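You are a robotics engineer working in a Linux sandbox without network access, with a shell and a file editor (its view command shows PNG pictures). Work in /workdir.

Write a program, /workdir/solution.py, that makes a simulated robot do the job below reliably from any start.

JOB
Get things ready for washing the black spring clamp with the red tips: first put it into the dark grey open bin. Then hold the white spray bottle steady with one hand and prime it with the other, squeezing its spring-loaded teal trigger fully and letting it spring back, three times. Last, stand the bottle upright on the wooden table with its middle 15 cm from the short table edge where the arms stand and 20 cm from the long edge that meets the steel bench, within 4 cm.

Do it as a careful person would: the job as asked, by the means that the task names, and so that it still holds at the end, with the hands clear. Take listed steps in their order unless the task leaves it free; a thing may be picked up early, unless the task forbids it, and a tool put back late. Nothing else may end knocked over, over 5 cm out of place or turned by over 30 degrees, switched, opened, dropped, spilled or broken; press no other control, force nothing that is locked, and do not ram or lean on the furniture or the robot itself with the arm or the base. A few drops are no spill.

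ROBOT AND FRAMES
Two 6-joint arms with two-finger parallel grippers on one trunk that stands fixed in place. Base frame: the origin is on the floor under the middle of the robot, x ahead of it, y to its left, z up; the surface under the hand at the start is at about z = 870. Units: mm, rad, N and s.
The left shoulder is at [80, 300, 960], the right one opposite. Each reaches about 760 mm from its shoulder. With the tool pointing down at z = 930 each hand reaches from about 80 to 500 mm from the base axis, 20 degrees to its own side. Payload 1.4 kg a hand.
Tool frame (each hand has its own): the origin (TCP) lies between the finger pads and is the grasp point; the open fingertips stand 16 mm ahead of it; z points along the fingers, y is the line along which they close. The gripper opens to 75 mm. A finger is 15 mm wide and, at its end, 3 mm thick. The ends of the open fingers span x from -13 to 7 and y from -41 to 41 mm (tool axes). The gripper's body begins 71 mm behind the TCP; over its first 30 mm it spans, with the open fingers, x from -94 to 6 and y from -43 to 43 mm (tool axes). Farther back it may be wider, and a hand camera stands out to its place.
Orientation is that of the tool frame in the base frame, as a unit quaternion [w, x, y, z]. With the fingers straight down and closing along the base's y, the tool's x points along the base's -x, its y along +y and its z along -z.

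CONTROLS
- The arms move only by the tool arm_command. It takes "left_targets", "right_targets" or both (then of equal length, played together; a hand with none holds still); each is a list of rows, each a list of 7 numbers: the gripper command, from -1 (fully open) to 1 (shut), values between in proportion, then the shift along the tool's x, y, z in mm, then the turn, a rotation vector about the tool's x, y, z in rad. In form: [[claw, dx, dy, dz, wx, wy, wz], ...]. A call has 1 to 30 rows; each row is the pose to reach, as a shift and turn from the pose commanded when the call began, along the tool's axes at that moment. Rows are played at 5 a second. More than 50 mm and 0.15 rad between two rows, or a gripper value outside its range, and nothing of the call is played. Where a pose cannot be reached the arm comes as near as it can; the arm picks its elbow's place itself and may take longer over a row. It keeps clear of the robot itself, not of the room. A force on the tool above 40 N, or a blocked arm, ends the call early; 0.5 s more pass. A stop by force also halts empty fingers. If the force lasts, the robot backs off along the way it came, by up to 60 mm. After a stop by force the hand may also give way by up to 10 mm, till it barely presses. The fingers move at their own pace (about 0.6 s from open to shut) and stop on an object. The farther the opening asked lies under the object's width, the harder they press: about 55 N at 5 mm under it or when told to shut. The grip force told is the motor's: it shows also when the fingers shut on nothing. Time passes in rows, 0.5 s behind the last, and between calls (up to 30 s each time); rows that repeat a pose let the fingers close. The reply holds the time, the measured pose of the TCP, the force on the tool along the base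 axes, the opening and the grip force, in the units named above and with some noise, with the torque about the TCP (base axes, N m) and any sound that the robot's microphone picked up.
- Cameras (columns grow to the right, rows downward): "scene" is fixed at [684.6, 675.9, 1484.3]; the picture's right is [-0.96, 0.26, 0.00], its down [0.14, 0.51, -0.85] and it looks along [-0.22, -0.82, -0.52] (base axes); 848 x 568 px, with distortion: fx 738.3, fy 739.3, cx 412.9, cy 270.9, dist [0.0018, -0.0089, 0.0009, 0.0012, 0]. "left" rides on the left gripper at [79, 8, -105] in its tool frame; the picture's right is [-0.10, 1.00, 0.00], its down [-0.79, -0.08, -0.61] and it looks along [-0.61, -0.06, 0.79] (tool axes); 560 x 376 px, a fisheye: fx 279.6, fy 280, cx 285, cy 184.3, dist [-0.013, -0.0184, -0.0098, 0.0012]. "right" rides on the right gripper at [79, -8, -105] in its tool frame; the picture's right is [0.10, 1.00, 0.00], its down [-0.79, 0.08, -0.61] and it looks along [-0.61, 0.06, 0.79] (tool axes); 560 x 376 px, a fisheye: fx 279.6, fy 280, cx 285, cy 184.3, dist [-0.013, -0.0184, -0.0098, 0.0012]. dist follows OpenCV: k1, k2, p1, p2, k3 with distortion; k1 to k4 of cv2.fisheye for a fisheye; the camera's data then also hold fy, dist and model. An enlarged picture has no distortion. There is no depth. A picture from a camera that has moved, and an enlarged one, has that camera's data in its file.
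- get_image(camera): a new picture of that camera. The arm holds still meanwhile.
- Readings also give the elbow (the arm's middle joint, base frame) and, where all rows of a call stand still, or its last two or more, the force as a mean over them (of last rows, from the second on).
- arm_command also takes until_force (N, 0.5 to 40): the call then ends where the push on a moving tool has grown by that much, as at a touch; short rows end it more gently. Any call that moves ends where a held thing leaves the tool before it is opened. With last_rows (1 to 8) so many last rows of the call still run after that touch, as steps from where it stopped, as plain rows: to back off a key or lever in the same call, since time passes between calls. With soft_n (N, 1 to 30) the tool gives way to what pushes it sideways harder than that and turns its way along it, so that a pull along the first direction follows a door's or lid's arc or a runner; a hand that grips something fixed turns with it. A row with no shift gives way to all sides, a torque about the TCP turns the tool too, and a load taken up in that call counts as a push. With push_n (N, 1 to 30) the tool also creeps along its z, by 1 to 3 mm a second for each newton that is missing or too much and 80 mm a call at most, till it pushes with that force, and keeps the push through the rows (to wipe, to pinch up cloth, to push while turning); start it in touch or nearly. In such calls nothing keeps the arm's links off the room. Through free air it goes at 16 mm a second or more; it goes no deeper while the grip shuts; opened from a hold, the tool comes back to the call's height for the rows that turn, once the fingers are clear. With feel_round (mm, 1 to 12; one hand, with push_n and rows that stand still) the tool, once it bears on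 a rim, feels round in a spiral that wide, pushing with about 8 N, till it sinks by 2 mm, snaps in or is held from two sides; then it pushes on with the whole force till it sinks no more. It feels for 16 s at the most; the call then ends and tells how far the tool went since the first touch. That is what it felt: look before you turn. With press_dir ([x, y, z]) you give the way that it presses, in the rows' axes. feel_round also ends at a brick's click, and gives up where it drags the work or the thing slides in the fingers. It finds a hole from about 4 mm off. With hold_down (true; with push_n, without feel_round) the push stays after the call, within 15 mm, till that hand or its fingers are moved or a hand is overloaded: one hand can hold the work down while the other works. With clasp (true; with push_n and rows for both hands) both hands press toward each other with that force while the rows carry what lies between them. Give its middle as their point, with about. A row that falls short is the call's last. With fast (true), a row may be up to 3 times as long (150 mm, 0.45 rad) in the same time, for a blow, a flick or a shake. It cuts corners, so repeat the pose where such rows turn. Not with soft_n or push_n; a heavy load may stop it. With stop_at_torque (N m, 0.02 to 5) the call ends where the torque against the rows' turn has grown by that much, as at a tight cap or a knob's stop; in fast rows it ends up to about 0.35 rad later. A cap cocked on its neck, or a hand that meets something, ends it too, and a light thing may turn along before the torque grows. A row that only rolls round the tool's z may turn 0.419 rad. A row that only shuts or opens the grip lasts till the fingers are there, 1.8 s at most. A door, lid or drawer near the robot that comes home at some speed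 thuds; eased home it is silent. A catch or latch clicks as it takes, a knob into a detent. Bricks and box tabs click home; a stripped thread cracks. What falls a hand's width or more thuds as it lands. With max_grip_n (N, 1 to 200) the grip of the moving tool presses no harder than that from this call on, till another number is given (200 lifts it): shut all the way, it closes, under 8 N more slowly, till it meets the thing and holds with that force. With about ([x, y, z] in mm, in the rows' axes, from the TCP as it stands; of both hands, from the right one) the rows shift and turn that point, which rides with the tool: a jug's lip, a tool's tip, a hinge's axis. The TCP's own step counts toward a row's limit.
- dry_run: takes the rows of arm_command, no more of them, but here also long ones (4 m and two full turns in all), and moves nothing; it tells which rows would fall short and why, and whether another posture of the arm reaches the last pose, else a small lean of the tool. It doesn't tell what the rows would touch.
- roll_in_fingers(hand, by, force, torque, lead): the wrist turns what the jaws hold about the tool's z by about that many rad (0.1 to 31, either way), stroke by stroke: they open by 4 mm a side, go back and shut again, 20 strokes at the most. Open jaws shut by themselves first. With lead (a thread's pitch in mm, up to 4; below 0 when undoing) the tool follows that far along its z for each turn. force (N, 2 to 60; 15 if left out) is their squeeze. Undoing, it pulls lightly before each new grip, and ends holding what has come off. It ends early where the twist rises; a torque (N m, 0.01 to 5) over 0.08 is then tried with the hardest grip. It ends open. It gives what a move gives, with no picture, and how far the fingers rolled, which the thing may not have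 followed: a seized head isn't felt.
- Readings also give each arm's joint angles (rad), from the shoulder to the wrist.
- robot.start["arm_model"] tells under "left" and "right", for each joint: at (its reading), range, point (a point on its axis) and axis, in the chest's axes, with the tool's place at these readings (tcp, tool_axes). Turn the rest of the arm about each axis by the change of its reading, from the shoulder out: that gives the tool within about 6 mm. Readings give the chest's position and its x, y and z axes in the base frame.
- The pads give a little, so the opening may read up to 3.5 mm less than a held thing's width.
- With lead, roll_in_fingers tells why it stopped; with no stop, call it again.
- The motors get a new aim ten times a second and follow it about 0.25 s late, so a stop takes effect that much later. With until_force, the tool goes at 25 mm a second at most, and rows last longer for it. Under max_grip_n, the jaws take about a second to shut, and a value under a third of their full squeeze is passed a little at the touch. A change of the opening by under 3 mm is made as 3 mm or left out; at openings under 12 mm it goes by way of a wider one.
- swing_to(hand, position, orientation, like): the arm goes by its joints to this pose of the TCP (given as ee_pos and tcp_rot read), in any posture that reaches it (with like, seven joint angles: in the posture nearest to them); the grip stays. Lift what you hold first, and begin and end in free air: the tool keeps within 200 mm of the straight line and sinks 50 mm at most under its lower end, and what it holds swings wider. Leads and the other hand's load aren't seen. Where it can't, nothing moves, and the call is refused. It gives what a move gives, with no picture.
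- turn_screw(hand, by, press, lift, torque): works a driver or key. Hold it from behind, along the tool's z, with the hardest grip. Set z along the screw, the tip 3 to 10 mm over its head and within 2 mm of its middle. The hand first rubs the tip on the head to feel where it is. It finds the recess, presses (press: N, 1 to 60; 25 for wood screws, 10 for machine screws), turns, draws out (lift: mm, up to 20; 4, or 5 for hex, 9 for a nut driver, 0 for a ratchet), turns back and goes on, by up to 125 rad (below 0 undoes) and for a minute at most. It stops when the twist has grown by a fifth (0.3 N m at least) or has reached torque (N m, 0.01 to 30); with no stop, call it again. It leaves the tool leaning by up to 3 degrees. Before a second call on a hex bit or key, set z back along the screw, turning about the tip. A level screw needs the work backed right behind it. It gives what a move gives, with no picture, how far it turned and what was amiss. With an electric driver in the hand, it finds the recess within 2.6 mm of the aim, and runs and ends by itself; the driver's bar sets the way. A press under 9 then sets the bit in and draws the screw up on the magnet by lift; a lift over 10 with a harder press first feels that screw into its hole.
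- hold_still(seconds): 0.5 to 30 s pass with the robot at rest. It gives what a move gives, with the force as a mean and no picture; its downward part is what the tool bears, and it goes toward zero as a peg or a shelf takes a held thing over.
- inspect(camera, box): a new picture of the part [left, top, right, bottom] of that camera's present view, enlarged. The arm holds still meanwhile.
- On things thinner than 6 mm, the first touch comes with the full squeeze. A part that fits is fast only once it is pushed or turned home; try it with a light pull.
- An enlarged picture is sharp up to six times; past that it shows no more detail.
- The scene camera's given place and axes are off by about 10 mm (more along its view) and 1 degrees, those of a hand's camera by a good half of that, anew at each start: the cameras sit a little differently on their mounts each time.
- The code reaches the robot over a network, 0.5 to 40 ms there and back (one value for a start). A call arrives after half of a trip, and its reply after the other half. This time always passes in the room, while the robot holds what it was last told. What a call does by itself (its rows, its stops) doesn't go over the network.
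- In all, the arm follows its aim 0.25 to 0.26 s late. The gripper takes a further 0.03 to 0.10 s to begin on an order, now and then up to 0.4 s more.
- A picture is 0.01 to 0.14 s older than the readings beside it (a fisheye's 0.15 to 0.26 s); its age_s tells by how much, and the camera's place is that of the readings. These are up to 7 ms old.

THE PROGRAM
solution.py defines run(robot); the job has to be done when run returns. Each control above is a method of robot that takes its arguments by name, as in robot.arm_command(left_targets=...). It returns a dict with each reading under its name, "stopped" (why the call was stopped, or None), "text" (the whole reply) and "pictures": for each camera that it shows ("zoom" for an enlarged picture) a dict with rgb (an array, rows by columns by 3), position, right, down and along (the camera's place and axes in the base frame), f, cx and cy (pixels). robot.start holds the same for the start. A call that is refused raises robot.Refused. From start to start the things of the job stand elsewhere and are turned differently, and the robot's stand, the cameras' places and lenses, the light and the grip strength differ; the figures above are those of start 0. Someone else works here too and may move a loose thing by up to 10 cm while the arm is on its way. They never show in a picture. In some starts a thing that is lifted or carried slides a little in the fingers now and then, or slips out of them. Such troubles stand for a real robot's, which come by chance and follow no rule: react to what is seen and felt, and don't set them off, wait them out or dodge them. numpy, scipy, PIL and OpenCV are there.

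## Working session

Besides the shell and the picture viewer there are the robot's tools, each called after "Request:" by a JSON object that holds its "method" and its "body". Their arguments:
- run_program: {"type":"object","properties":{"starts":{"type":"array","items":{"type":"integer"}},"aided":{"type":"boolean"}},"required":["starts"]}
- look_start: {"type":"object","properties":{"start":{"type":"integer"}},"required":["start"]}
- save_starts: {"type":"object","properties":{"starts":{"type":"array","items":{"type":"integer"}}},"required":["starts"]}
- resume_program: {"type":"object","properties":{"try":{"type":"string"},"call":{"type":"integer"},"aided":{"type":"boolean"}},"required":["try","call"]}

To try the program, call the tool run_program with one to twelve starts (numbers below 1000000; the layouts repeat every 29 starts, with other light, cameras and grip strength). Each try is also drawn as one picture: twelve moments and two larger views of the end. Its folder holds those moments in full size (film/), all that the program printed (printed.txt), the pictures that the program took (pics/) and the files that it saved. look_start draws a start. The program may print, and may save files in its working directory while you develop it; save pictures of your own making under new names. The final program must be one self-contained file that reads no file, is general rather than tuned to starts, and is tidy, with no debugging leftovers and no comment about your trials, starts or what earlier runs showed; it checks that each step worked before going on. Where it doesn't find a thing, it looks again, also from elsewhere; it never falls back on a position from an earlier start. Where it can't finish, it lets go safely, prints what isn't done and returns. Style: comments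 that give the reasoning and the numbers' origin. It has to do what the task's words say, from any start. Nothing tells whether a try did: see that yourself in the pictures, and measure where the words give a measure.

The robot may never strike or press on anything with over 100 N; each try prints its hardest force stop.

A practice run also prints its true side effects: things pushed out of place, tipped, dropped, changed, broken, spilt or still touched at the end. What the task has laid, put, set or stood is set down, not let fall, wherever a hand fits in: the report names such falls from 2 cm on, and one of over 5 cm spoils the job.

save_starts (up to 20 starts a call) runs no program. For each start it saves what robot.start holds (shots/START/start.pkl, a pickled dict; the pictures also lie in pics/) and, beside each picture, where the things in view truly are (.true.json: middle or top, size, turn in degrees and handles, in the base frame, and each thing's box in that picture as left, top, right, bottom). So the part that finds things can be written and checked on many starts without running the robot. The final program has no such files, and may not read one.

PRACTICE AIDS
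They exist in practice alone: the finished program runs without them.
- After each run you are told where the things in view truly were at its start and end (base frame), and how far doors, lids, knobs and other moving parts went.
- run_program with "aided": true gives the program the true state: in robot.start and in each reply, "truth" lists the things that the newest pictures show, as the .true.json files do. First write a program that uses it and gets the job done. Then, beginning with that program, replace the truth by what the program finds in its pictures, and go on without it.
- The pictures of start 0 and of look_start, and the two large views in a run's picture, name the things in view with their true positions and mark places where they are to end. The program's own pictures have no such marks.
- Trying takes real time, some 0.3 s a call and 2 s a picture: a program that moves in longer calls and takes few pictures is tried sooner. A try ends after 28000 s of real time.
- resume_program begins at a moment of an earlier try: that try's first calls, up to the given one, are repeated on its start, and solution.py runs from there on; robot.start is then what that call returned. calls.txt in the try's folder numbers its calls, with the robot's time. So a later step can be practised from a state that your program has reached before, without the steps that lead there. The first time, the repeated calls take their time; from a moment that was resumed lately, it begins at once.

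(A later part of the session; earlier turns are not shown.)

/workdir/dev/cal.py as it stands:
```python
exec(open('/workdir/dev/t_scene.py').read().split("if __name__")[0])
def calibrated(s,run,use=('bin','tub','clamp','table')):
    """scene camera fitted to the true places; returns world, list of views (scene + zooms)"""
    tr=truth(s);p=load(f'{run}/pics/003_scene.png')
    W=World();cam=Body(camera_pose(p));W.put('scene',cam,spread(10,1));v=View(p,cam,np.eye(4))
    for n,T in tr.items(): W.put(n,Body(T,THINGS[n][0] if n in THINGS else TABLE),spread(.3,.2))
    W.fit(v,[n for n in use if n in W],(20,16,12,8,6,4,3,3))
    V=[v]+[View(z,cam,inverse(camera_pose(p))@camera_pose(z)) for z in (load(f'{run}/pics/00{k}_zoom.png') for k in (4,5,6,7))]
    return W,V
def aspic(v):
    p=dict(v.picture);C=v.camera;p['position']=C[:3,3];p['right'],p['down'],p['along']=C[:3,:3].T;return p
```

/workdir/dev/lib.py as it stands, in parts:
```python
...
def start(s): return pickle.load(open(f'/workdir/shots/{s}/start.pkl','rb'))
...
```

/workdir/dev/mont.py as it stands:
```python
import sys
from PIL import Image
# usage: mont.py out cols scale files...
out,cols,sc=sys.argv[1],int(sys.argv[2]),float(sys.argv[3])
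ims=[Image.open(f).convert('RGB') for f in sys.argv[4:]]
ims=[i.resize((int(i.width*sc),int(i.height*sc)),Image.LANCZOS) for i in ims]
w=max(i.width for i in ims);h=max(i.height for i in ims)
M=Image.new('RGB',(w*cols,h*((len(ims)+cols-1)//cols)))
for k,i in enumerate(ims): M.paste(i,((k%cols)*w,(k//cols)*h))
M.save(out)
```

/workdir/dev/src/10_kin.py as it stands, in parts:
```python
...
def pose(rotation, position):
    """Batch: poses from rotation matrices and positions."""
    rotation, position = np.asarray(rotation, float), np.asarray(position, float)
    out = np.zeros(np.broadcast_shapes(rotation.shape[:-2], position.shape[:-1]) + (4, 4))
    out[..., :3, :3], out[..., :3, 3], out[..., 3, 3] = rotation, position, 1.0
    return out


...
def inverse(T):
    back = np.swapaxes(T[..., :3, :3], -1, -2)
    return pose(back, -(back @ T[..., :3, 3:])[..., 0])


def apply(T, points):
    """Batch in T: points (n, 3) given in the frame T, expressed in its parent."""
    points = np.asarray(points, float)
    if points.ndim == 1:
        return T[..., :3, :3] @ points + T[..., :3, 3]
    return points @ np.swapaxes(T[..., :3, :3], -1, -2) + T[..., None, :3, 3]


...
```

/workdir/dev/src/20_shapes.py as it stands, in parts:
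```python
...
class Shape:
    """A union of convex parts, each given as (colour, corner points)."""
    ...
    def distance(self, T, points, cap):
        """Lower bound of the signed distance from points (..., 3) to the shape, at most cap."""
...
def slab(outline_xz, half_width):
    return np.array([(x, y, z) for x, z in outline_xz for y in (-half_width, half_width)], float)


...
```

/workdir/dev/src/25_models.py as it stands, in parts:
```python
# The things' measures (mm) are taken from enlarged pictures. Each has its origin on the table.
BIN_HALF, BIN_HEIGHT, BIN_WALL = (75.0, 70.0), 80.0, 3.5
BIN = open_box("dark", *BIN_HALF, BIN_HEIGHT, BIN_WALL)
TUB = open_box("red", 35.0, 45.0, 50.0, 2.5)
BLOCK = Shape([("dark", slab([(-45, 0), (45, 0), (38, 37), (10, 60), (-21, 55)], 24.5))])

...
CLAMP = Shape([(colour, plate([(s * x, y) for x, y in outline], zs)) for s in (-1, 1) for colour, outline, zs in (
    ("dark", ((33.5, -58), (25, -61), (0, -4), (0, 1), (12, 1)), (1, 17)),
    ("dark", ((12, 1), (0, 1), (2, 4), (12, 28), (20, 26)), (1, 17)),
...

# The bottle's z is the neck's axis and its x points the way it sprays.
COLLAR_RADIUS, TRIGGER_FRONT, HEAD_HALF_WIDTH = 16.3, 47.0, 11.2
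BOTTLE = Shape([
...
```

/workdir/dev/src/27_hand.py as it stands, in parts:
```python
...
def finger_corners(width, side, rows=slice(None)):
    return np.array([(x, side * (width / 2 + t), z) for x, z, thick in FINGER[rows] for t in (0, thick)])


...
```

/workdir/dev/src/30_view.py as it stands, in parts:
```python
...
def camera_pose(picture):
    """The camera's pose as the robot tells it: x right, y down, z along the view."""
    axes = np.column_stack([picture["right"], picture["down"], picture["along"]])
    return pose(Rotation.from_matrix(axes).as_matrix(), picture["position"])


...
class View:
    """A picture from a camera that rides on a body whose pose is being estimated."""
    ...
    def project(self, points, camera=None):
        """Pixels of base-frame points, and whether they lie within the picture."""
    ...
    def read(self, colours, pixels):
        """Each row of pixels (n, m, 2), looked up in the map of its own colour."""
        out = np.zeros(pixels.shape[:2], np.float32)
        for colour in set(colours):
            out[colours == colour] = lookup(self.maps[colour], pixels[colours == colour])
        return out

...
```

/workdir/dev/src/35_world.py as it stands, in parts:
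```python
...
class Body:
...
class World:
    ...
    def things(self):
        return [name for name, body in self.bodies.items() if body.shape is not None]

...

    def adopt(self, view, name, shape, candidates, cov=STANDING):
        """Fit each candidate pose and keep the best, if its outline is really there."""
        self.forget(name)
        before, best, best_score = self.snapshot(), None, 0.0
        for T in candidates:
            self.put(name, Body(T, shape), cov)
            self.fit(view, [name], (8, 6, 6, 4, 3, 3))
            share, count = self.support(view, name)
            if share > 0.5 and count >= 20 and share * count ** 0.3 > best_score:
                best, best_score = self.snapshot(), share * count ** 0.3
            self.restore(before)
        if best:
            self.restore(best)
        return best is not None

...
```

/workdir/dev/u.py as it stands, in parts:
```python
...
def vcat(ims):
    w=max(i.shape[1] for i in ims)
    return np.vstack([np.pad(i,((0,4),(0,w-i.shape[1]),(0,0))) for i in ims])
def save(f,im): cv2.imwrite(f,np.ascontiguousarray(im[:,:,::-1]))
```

View /tmp/m.png

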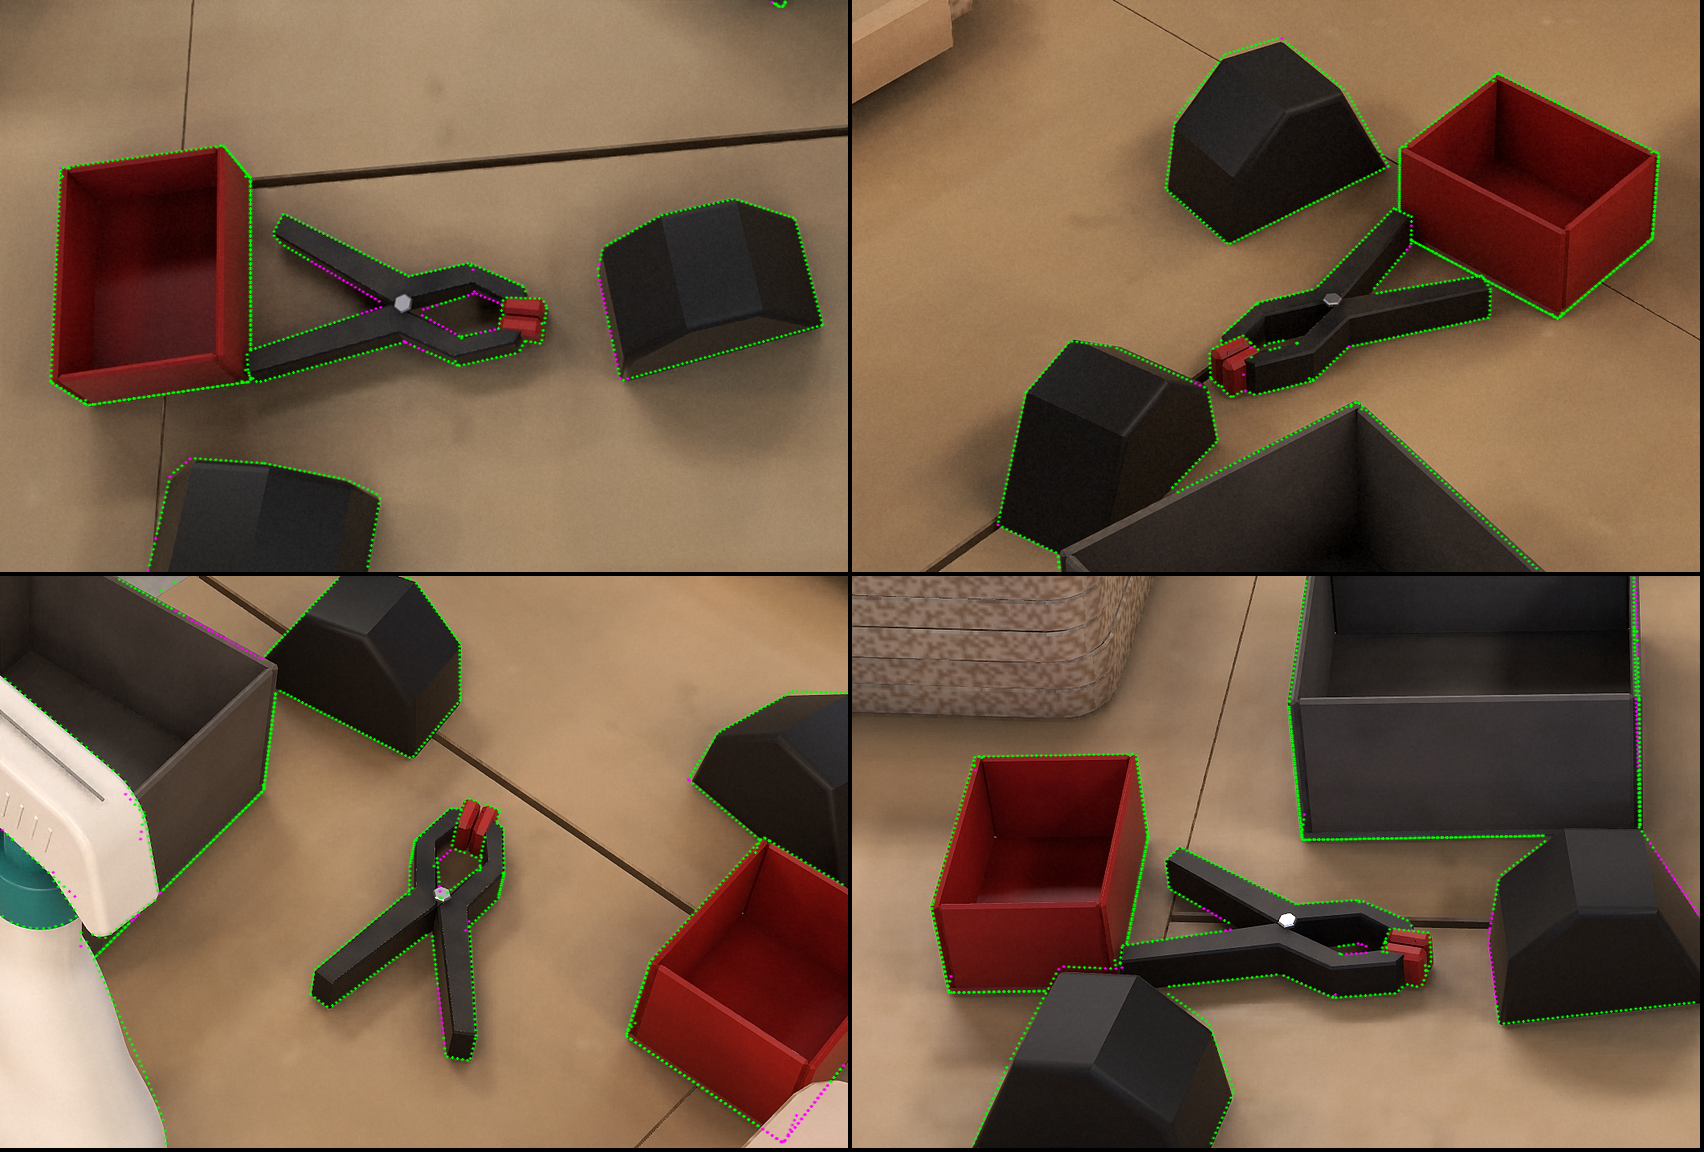

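```bash
cd /workdir; export OMP_NUM_THREADS=1; python - <<'E'
p='dev/src/25_models.py';s=open(p).read()
s=s.replace('(75.0, 70.0), 80.0, 3.5','(74.6, 69.7), 79.0, 3.0').replace('"red", 35.0, 45.0, 50.0, 2.5','"red", 34.7, 44.6, 49.0, 2.5')
s=s.replace('slab([(-45, 0), (45, 0), (38, 37), (10, 60), (-21, 55)], 24.5)','slab([(-45, 0), (44.6, 0), (38.6, 35), (11, 59), (-20, 54.5)], 24.2)')
a=s.index('    ("dark", ((33.5');b=s.index("\n# The bottle's z")
s=s[:a]+'''    ("dark", ((34, -58.8), (25, -61.5), (0, -4), (0, 1), (12, 1)), (0.3, 16.5)),
    ("dark", ((12, 1), (0, 1), (2, 4), (11.3, 28), (20, 26.2)), (0.3, 16.5)),
    ("dark", ((20, 26.2), (11.3, 28), (6, 44), (5, 54), (12.4, 51)), (0.3, 16.5)),
    ("red", ((0.7, 44), (6.8, 44), (7.7, 60.4), (0.7, 60.4)), (0.3, 17)))])
'''+s[b:]
open(p,'w').write(s)
p='dev/src/35_world.py';s=open(p).read()
s=s.replace('''            if share > 0.5 and count >= 20 and share * count ** 0.3 > best_score:''','''            if share > 0.5 and count >= 20 and share * count ** 0.3 > best_score and not self.crowded(name):''')
s=s.replace('''    def adopt(self''','''    def crowded(self, name):
        """Whether a thing's pose puts it into another thing, which means that it was mistaken."""
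        if name == "table":
            return False
        corners = np.vstack(self.bodies[name].shape.corners)
        core = apply(self[name], 0.7 * corners + 0.3 * corners.mean(0))
        return any(Shape([("", np.vstack(self.bodies[other].shape.corners))]).distance(self[other], core, 5).min() < -4
                   for other in self.things() if other not in (name, "table") and {name, other} != {"clamp", "bin"})

    def adopt(self''')
open(p,'w').write(s)
E
(python dev/t_scene.py $(seq 0 2 39) > /tmp/s0.txt 2>&1 &) ; python dev/t_scene.py $(seq 1 2 39) > /tmp/s1.txt 2>&1; sleep 5; sort -n /tmp/s0.txt /tmp/s1.txt
```

```text
0 off [-5. 12.] | bo -0,-3,-0 86% | bi -0,0,0 86% | tu 3,-0,0 91% | bl 0,1,-0 100% | bl MISSING | cl 1,-0,0 89% | ta -3,1,-0 100%  7.7s
1 off [ -7. -15.] | bo -1,-2,-2 73% | bi -0,1,-0 84% | tu 2,-1,0 91% | bl 0,2,-0 99% | bl MISSING | cl 1,1,-1 89% | ta -5,-3,-0 100%  8.0s
2 off [ 10. -27.] | bo -3,-1,-1 96% | bi -3,-1,-1 94% | tu 2,0,-0 99% | bl 0,2,0 100% | bl 3,1,-1 100% | cl 1,1,-0 86% | ta -8,-2,-1 79%  8.9s
3 off [-12. -10.] | bo 1,-7,-1 87% | bi -1,-1,1 97% | tu 1,0,-0 97% | bl -1,0,-0 96% | bl 0,2,0 86% | cl 0,0,0 83% | ta -0,-7,0 100%  8.9s
4 off [-16.  16.] | bo -2,-3,-0 93% | bi -1,1,-1 93% | tu 2,-1,-1 97% | bl 2,1,-0 98% | bl 0,2,-0 93% | cl 1,0,-1 88% | ta -7,-2,-1 100%  9.6s
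5 off [ 2. 21.] | bo 4,-3,0 94% | bi 1,-3,0 88% | tu 1,3,1 99% | bl -3,0,1 100% | bl -1,4,1 100% | cl 0,2,1 93% | ta -32,-10,0 76%  9.0s
6 off [18.  2.] | bo 4,-5,1 70% | bi -0,-1,-0 90% | tu 0,2,1 98% | bl -3,3,1 100% | bl MISSING | cl -1,1,1 85% | ta 4,-14,1 91%  11.4s
7 off [ 12. -11.] | bo -1,-2,1 93% | bi -1,-0,-0 91% | tu 1,0,-0 98% | bl 1,2,0 100% | bl MISSING | cl 1,0,0 85% | ta -3,-7,0 100%  9.8s
8 off [-0. -8.] | bo 2,-4,-1 85% | bi -0,-3,0 99% | tu 2,1,0 96% | bl -0,2,1 100% | bl -1,0,0 95% | cl 0,0,0 87% | ta 2,-8,0 93%  8.2s
9 off [9. 4.] | bo 4,-2,0 95% | bi 0,-1,1 98% | tu 0,2,1 99% | bl -2,0,0 100% | bl -3,2,-0 84% | cl -1,1,1 83% | ta 5,-7,1 98%  8.0s
10 off [21. 27.] | bo 0,-5,-0 89% | bi -3,-5,1 96% | tu 4,2,0 100% | bl -1,1,1 100% | bl 4,4,-0 99% | cl 2,0,-0 79% | ta -78,-28,-0 84%  9.1s
11 off [ 3. -1.] | bo 1,-6,-0 81% | bi 0,-1,1 98% | tu 1,1,1 98% | bl -1,0,0 91% | bl -1,3,0 100% | cl 0,0,0 82% | ta -1,-13,0 100%  8.5s
12 off [24. 15.] | bo -1,-3,-0 89% | bi -3,-2,0 100% | tu 4,0,0 98% | bl 4,1,-1 100% | bl 0,0,1 98% | cl 3,0,-0 82% | ta -6,-22,-0 94%  11.2s
13 off [17. -4.] | bo 2,-3,1 85% | bi -1,-1,0 94% | tu 0,2,0 98% | bl -1,1,-2 100% | bl MISSING | cl -0,1,0 83% | ta 2,-6,0 85%  8.9s
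14 off [ 12. -10.] | bo 0,-6,0 86% | bi -3,-1,-0 80% | tu 2,0,-0 100% | bl -1,1,-0 100% | bl 1,2,1 99% | cl 1,0,0 94% | ta -2,-5,0 98%  9.7s
15 off [-21.  -2.] | bo 7,-2,0 94% | bi 2,-2,1 92% | tu 1,2,0 99% | bl -2,0,1 100% | bl -1,3,1 100% | cl 0,1,1 92% | ta -78,-11,1 74%  9.1s
16 off [ 6. -7.] | bo 1,-4,2 76% | bi -0,-1,-0 94% | tu 1,0,-0 99% | bl -0,1,0 98% | bl -1,0,-1 97% | cl 0,-0,-0 85% | ta MISSING  9.5s
17 off [8. 4.] | bo -1,-5,-0 95% | bi -2,-3,0 97% | tu 3,1,-1 100% | bl 3,2,0 100% | bl 0,0,0 97% | cl 2,0,0 84% | ta -3,-28,-0 97%  9.5s
18 off [30. -8.] | bo -5,-4,-1 96% | bi -4,-2,-1 100% | tu 4,0,-1 99% | bl 4,2,-1 99% | bl 0,2,-0 95% | cl 2,1,-0 83% | ta -35,-4,-1 81%  8.5s
19 off [ -1. -14.] | bo -3,-7,0 73% | bi -2,0,-2 92% | tu 2,-0,-1 99% | bl 2,2,-1 99% | bl 0,4,-0 97% | cl 1,1,-1 83% | ta -32,-10,-0 93%  10.6s
20 off [ 6. -1.] | bo 1,-4,1 78% | bi -1,-0,-0 94% | tu 2,0,-0 88% | bl -1,1,-0 99% | bl MISSING | cl 1,0,-0 76% | ta -1,-2,0 100%  7.6s
21 off [-13.  -9.] | bo -3,-10,1 96% | bi -2,0,-1 98% | tu 3,-1,-1 98% | bl 0,3,-0 98% | bl 3,2,-1 99% | cl 1,1,-1 91% | ta -59,-10,-0 95%  8.5s
22 off [-5. 13.] | bo 3,-2,-0 82% | bi -1,-0,1 93% | tu 2,1,0 97% | bl -2,0,1 100% | bl 0,2,-0 100% | cl 0,1,0 92% | ta -2,-9,0 100%  9.9s
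23 off [16. -6.] | bo 3,-7,1 82% | bi -1,-2,0 89% | tu 2,2,0 99% | bl -1,5,0 100% | bl MISSING | cl 1,2,0 91% | ta -3,-18,-0 100%  9.4s
24 off [ 4. -1.] | bo 0,-4,0 96% | bi -3,-2,1 96% | tu 1,3,1 99% | bl -0,4,1 97% | bl -1,0,-0 100% | cl 0,2,-0 85% | ta 2,-28,0 94%  8.9s
25 off [-13.  24.] | bo 4,-9,0 95% | bi 3,-7,-1 60% | tu 2,2,2 98% | bl -1,-2,1 100% | bl 0,3,0 95% | cl -0,0,1 93% | ta -1,265,0 79%  7.2s
26 off [12. 11.] | bo 0,-4,0 90% | bi -0,-1,0 100% | tu 4,3,0 98% | bl -1,0,1 100% | bl 2,4,0 100% | cl 0,2,0 97% | ta -1,-7,0 100%  9.6s
27 off [20. 13.] | bo -1,-5,-0 97% | bi -2,-5,0 100% | tu 3,0,1 100% | bl 0,0,0 100% | bl 3,2,-0 98% | cl 2,0,0 92% | ta -5,-28,-0 97%  10.1s
28 off [  2. -19.] | bo -2,-2,0 90% | bi -3,2,-0 99% | tu 2,0,-0 95% | bl 2,1,-1 100% | bl MISSING | cl 2,-0,1 84% | ta -7,-2,-0 98%  9.6s
29 off [-16.  11.] | bo 3,-3,0 95% | bi -0,-2,0 95% | tu 1,0,-0 83% | bl -1,1,-0 100% | bl 0,0,-2 100% | cl 1,-0,1 97% | ta -1,266,0 86%  5.9s
30 off [-2. 14.] | bo 0,-1,-0 95% | bi -2,-1,0 81% | tu 2,2,1 96% | bl 0,3,-0 97% | bl -2,0,-1 97% | cl 1,3,1 89% | ta -2,-16,0 100%  9.5s
31 off [25. -5.] | bo 0,-4,-0 93% | bi -2,-4,-0 99% | tu 4,0,0 97% | bl -1,1,1 100% | bl 3,2,-1 99% | cl 2,0,0 89% | ta -56,-29,-0 77%  10.3s
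32 off [-17.  -5.] | bo -4,-6,-2 81% | bi -3,1,-0 93% | tu 2,-1,-0 98% | bl 0,2,-1 99% | bl 3,1,0 96% | cl 1,0,-1 85% | ta -11,-6,-1 100%  8.0s
33 off [6. 0.] | bo -0,-5,-0 89% | bi 0,1,-0 88% | tu 3,-0,0 81% | bl 1,1,-0 99% | bl -0,1,-0 94% | cl 1,0,-0 83% | ta -2,-3,-0 100%  9.2s
34 off [27.  7.] | bo 4,-6,1 96% | bi 0,-2,1 95% | tu 0,2,1 100% | bl -4,3,0 95% | bl -3,0,1 91% | cl -1,1,1 85% | ta 6,-7,1 98%  8.4s
35 off [-1. -5.] | bo 1,-3,0 92% | bi -2,-0,-0 97% | tu 0,1,0 97% | bl -1,2,0 100% | bl MISSING | cl -0,0,0 80% | ta 1,-9,1 90%  8.6s
36 off [  1. -20.] | bo -2,-3,1 66% | bi -2,-0,-1 87% | tu 2,0,-0 99% | bl 2,2,-0 100% | bl MISSING | cl 2,1,-0 78% | ta -36,-10,1 91%  9.3s
37 off [10. 14.] | bo -1,-7,-0 96% | bi -3,-7,0 100% | tu 2,0,0 99% | bl -1,-0,1 100% | bl 2,4,-0 98% | cl 1,1,0 96% | ta MISSING  7.5s
39 off [12. 14.] | bo -0,-4,-0 94% | bi -2,-4,1 88% | tu 2,0,-0 100% | bl 0,0,0 100% | bl 1,2,-0 92% | cl 1,-1,-0 91% | ta -1,334,0 57%  6.1s
```

```bash
cd /workdir; python dev/mont.py /tmp/m.png 3 0.39 /tmp/ov{10,15,25,29,16,37,39,31,17}.png
```

```text
(no output)
```

View /tmp/m.png

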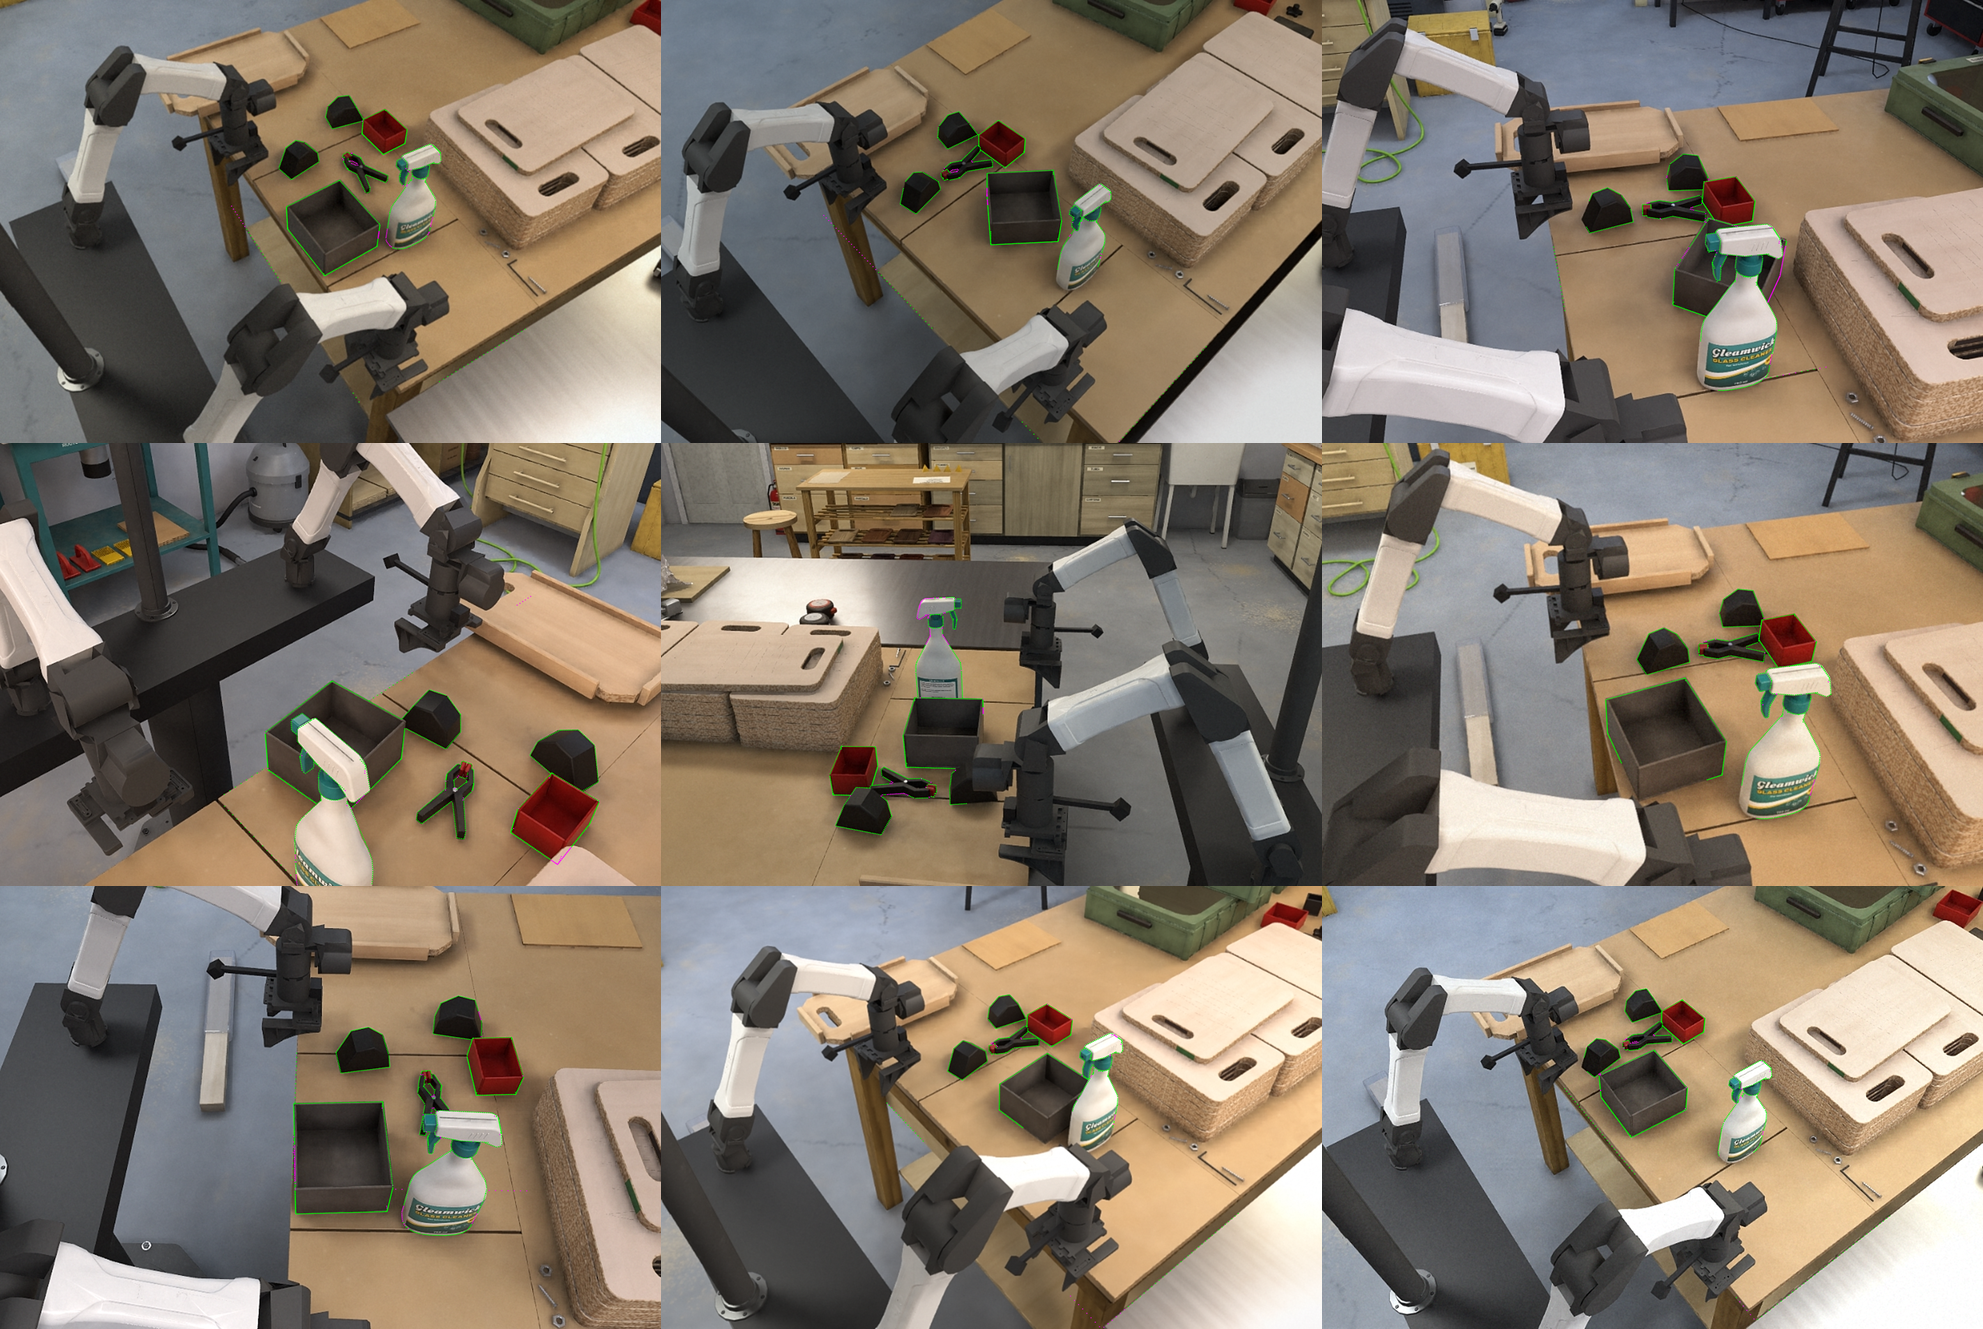

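```bash
cd /workdir; python dev/mont.py /tmp/m.png 3 1 shots/{10,15,25,14,9,31}/pics/000_right.png runs/005_start{9,12,4}/pics/012_left.png
```

```text
Traceback (most recent call last):
  File "/workdir/dev/mont.py", line 5, in <module>
    ims=[Image.open(f).convert('RGB') for f in sys.argv[4:]]
         ~~~~~~~~~~^^^
FileNotFoundError: [Errno 2] No such file or directory: 'runs/005_start12/pics/012_left.png'
```

View /tmp/m.png

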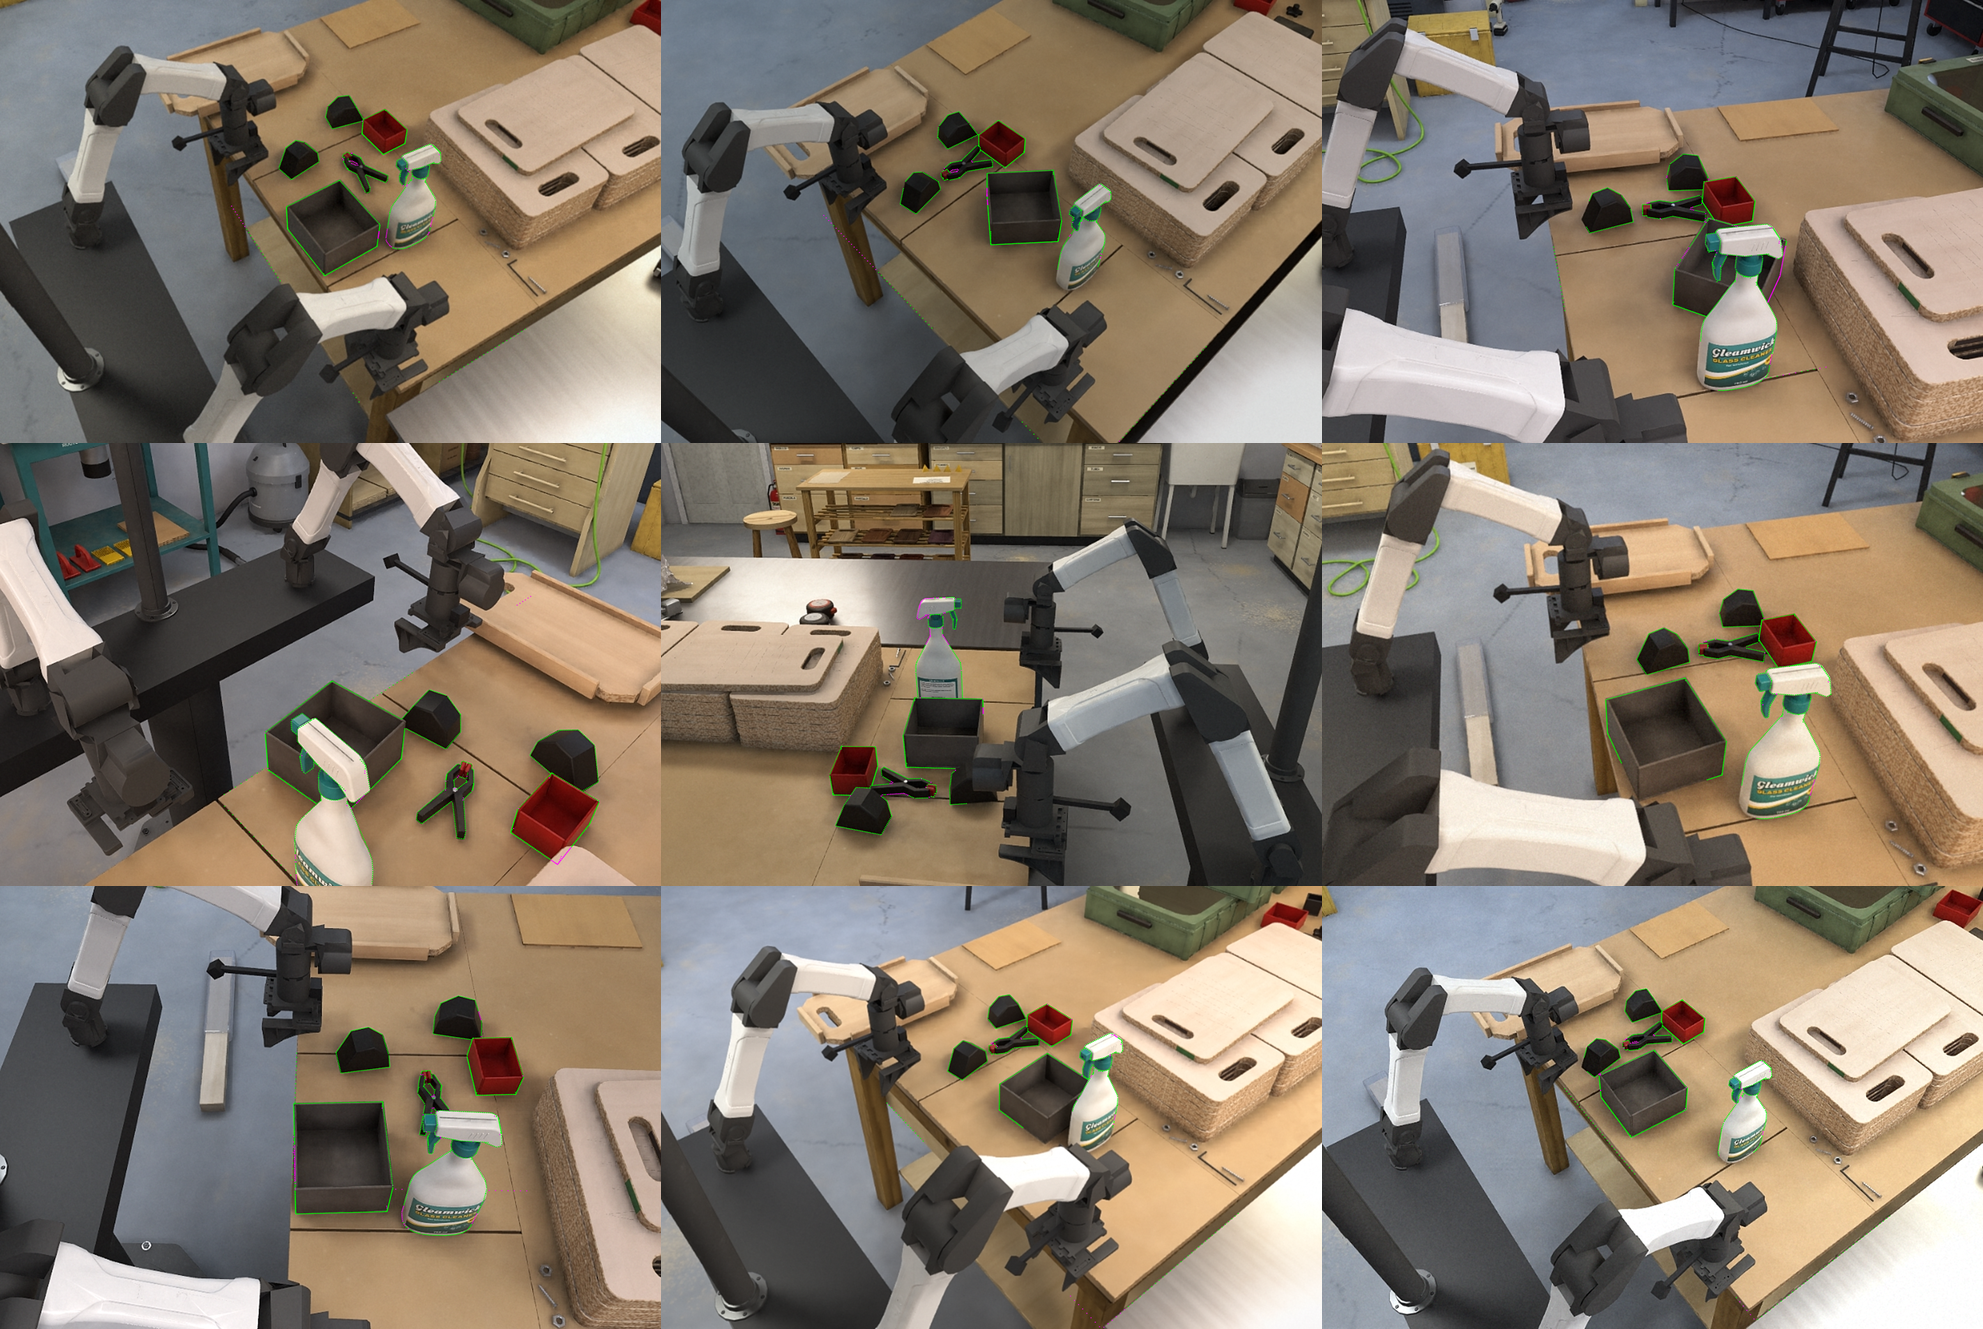

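```bash
cd /workdir; python dev/mont.py /tmp/m2.png 3 1 shots/{10,15,25,14,9}/pics/000_right.png runs/005_start9/pics/012_left.png && echo ok
```

```text
ok
```

View /tmp/m2.png

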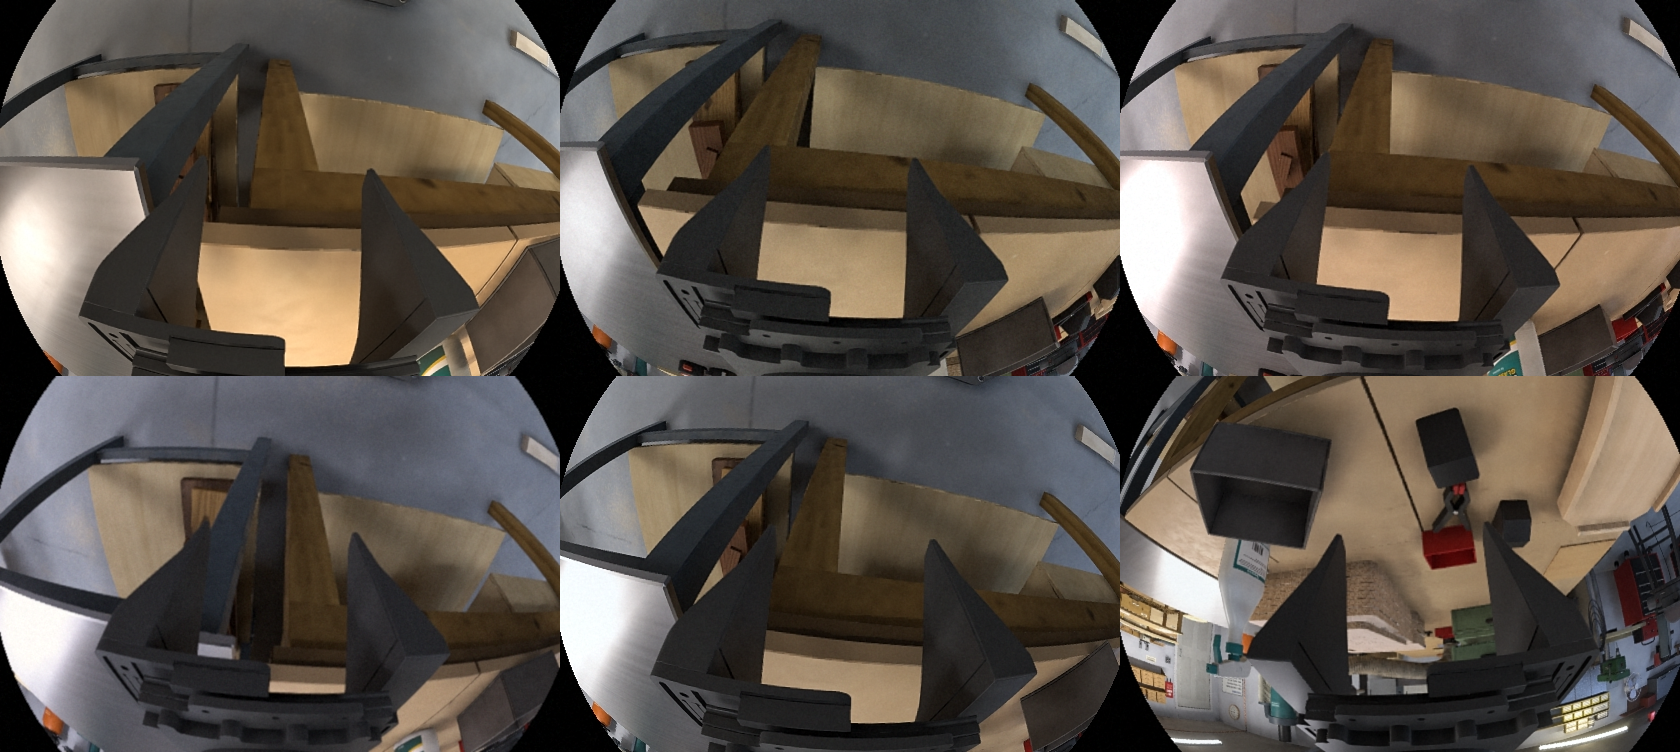

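```bash
cd /workdir; export OMP_NUM_THREADS=1
cat > /tmp/a.py <<'E'
exec(open('/workdir/dev/lib.py').read())
def tool(st,side):
    q=st[side+'_tcp_rot'];return pose(Rotation.from_quat([q[1],q[2],q[3],q[0]]).as_matrix(),st[side+'_ee_pos'])
ims=[]
for s,side in((10,'right'),(9,'left')):
    st=start(s);p=st['pictures'][side];T=tool(st,side);M=inverse(T)@camera_pose(p);print(M,st[side+'_width'])
    v=View(p,Body(np.eye(4)),M);k=3
    im=cv2.resize((255*(p['rgb']/255)**.55).astype(np.uint8),None,fx=k,fy=k,interpolation=cv2.INTER_CUBIC)
    for sg in(-1,1):
        for X in finger_corners(75,sg):
            uv=v.project(X[None])[0][0];cv2.circle(im,tuple(((uv+.5)*k).astype(int)),3,(255,0,0),-1)
    ims.append(im[350:])
save('/tmp/m.png',vcat(ims))
E
python /tmp/a.py
```

```text
[[   0.1    -0.79   -0.61   78.66]
 [   1.      0.08    0.06   -7.22]
 [   0.     -0.61    0.79 -104.9 ]
 [   0.      0.      0.      1.  ]] 75.0
[[  -0.1    -0.79   -0.61   79.19]
 [   1.     -0.08   -0.06    8.83]
 [  -0.     -0.61    0.79 -105.12]
 [   0.      0.      0.      1.  ]] 74.9
```

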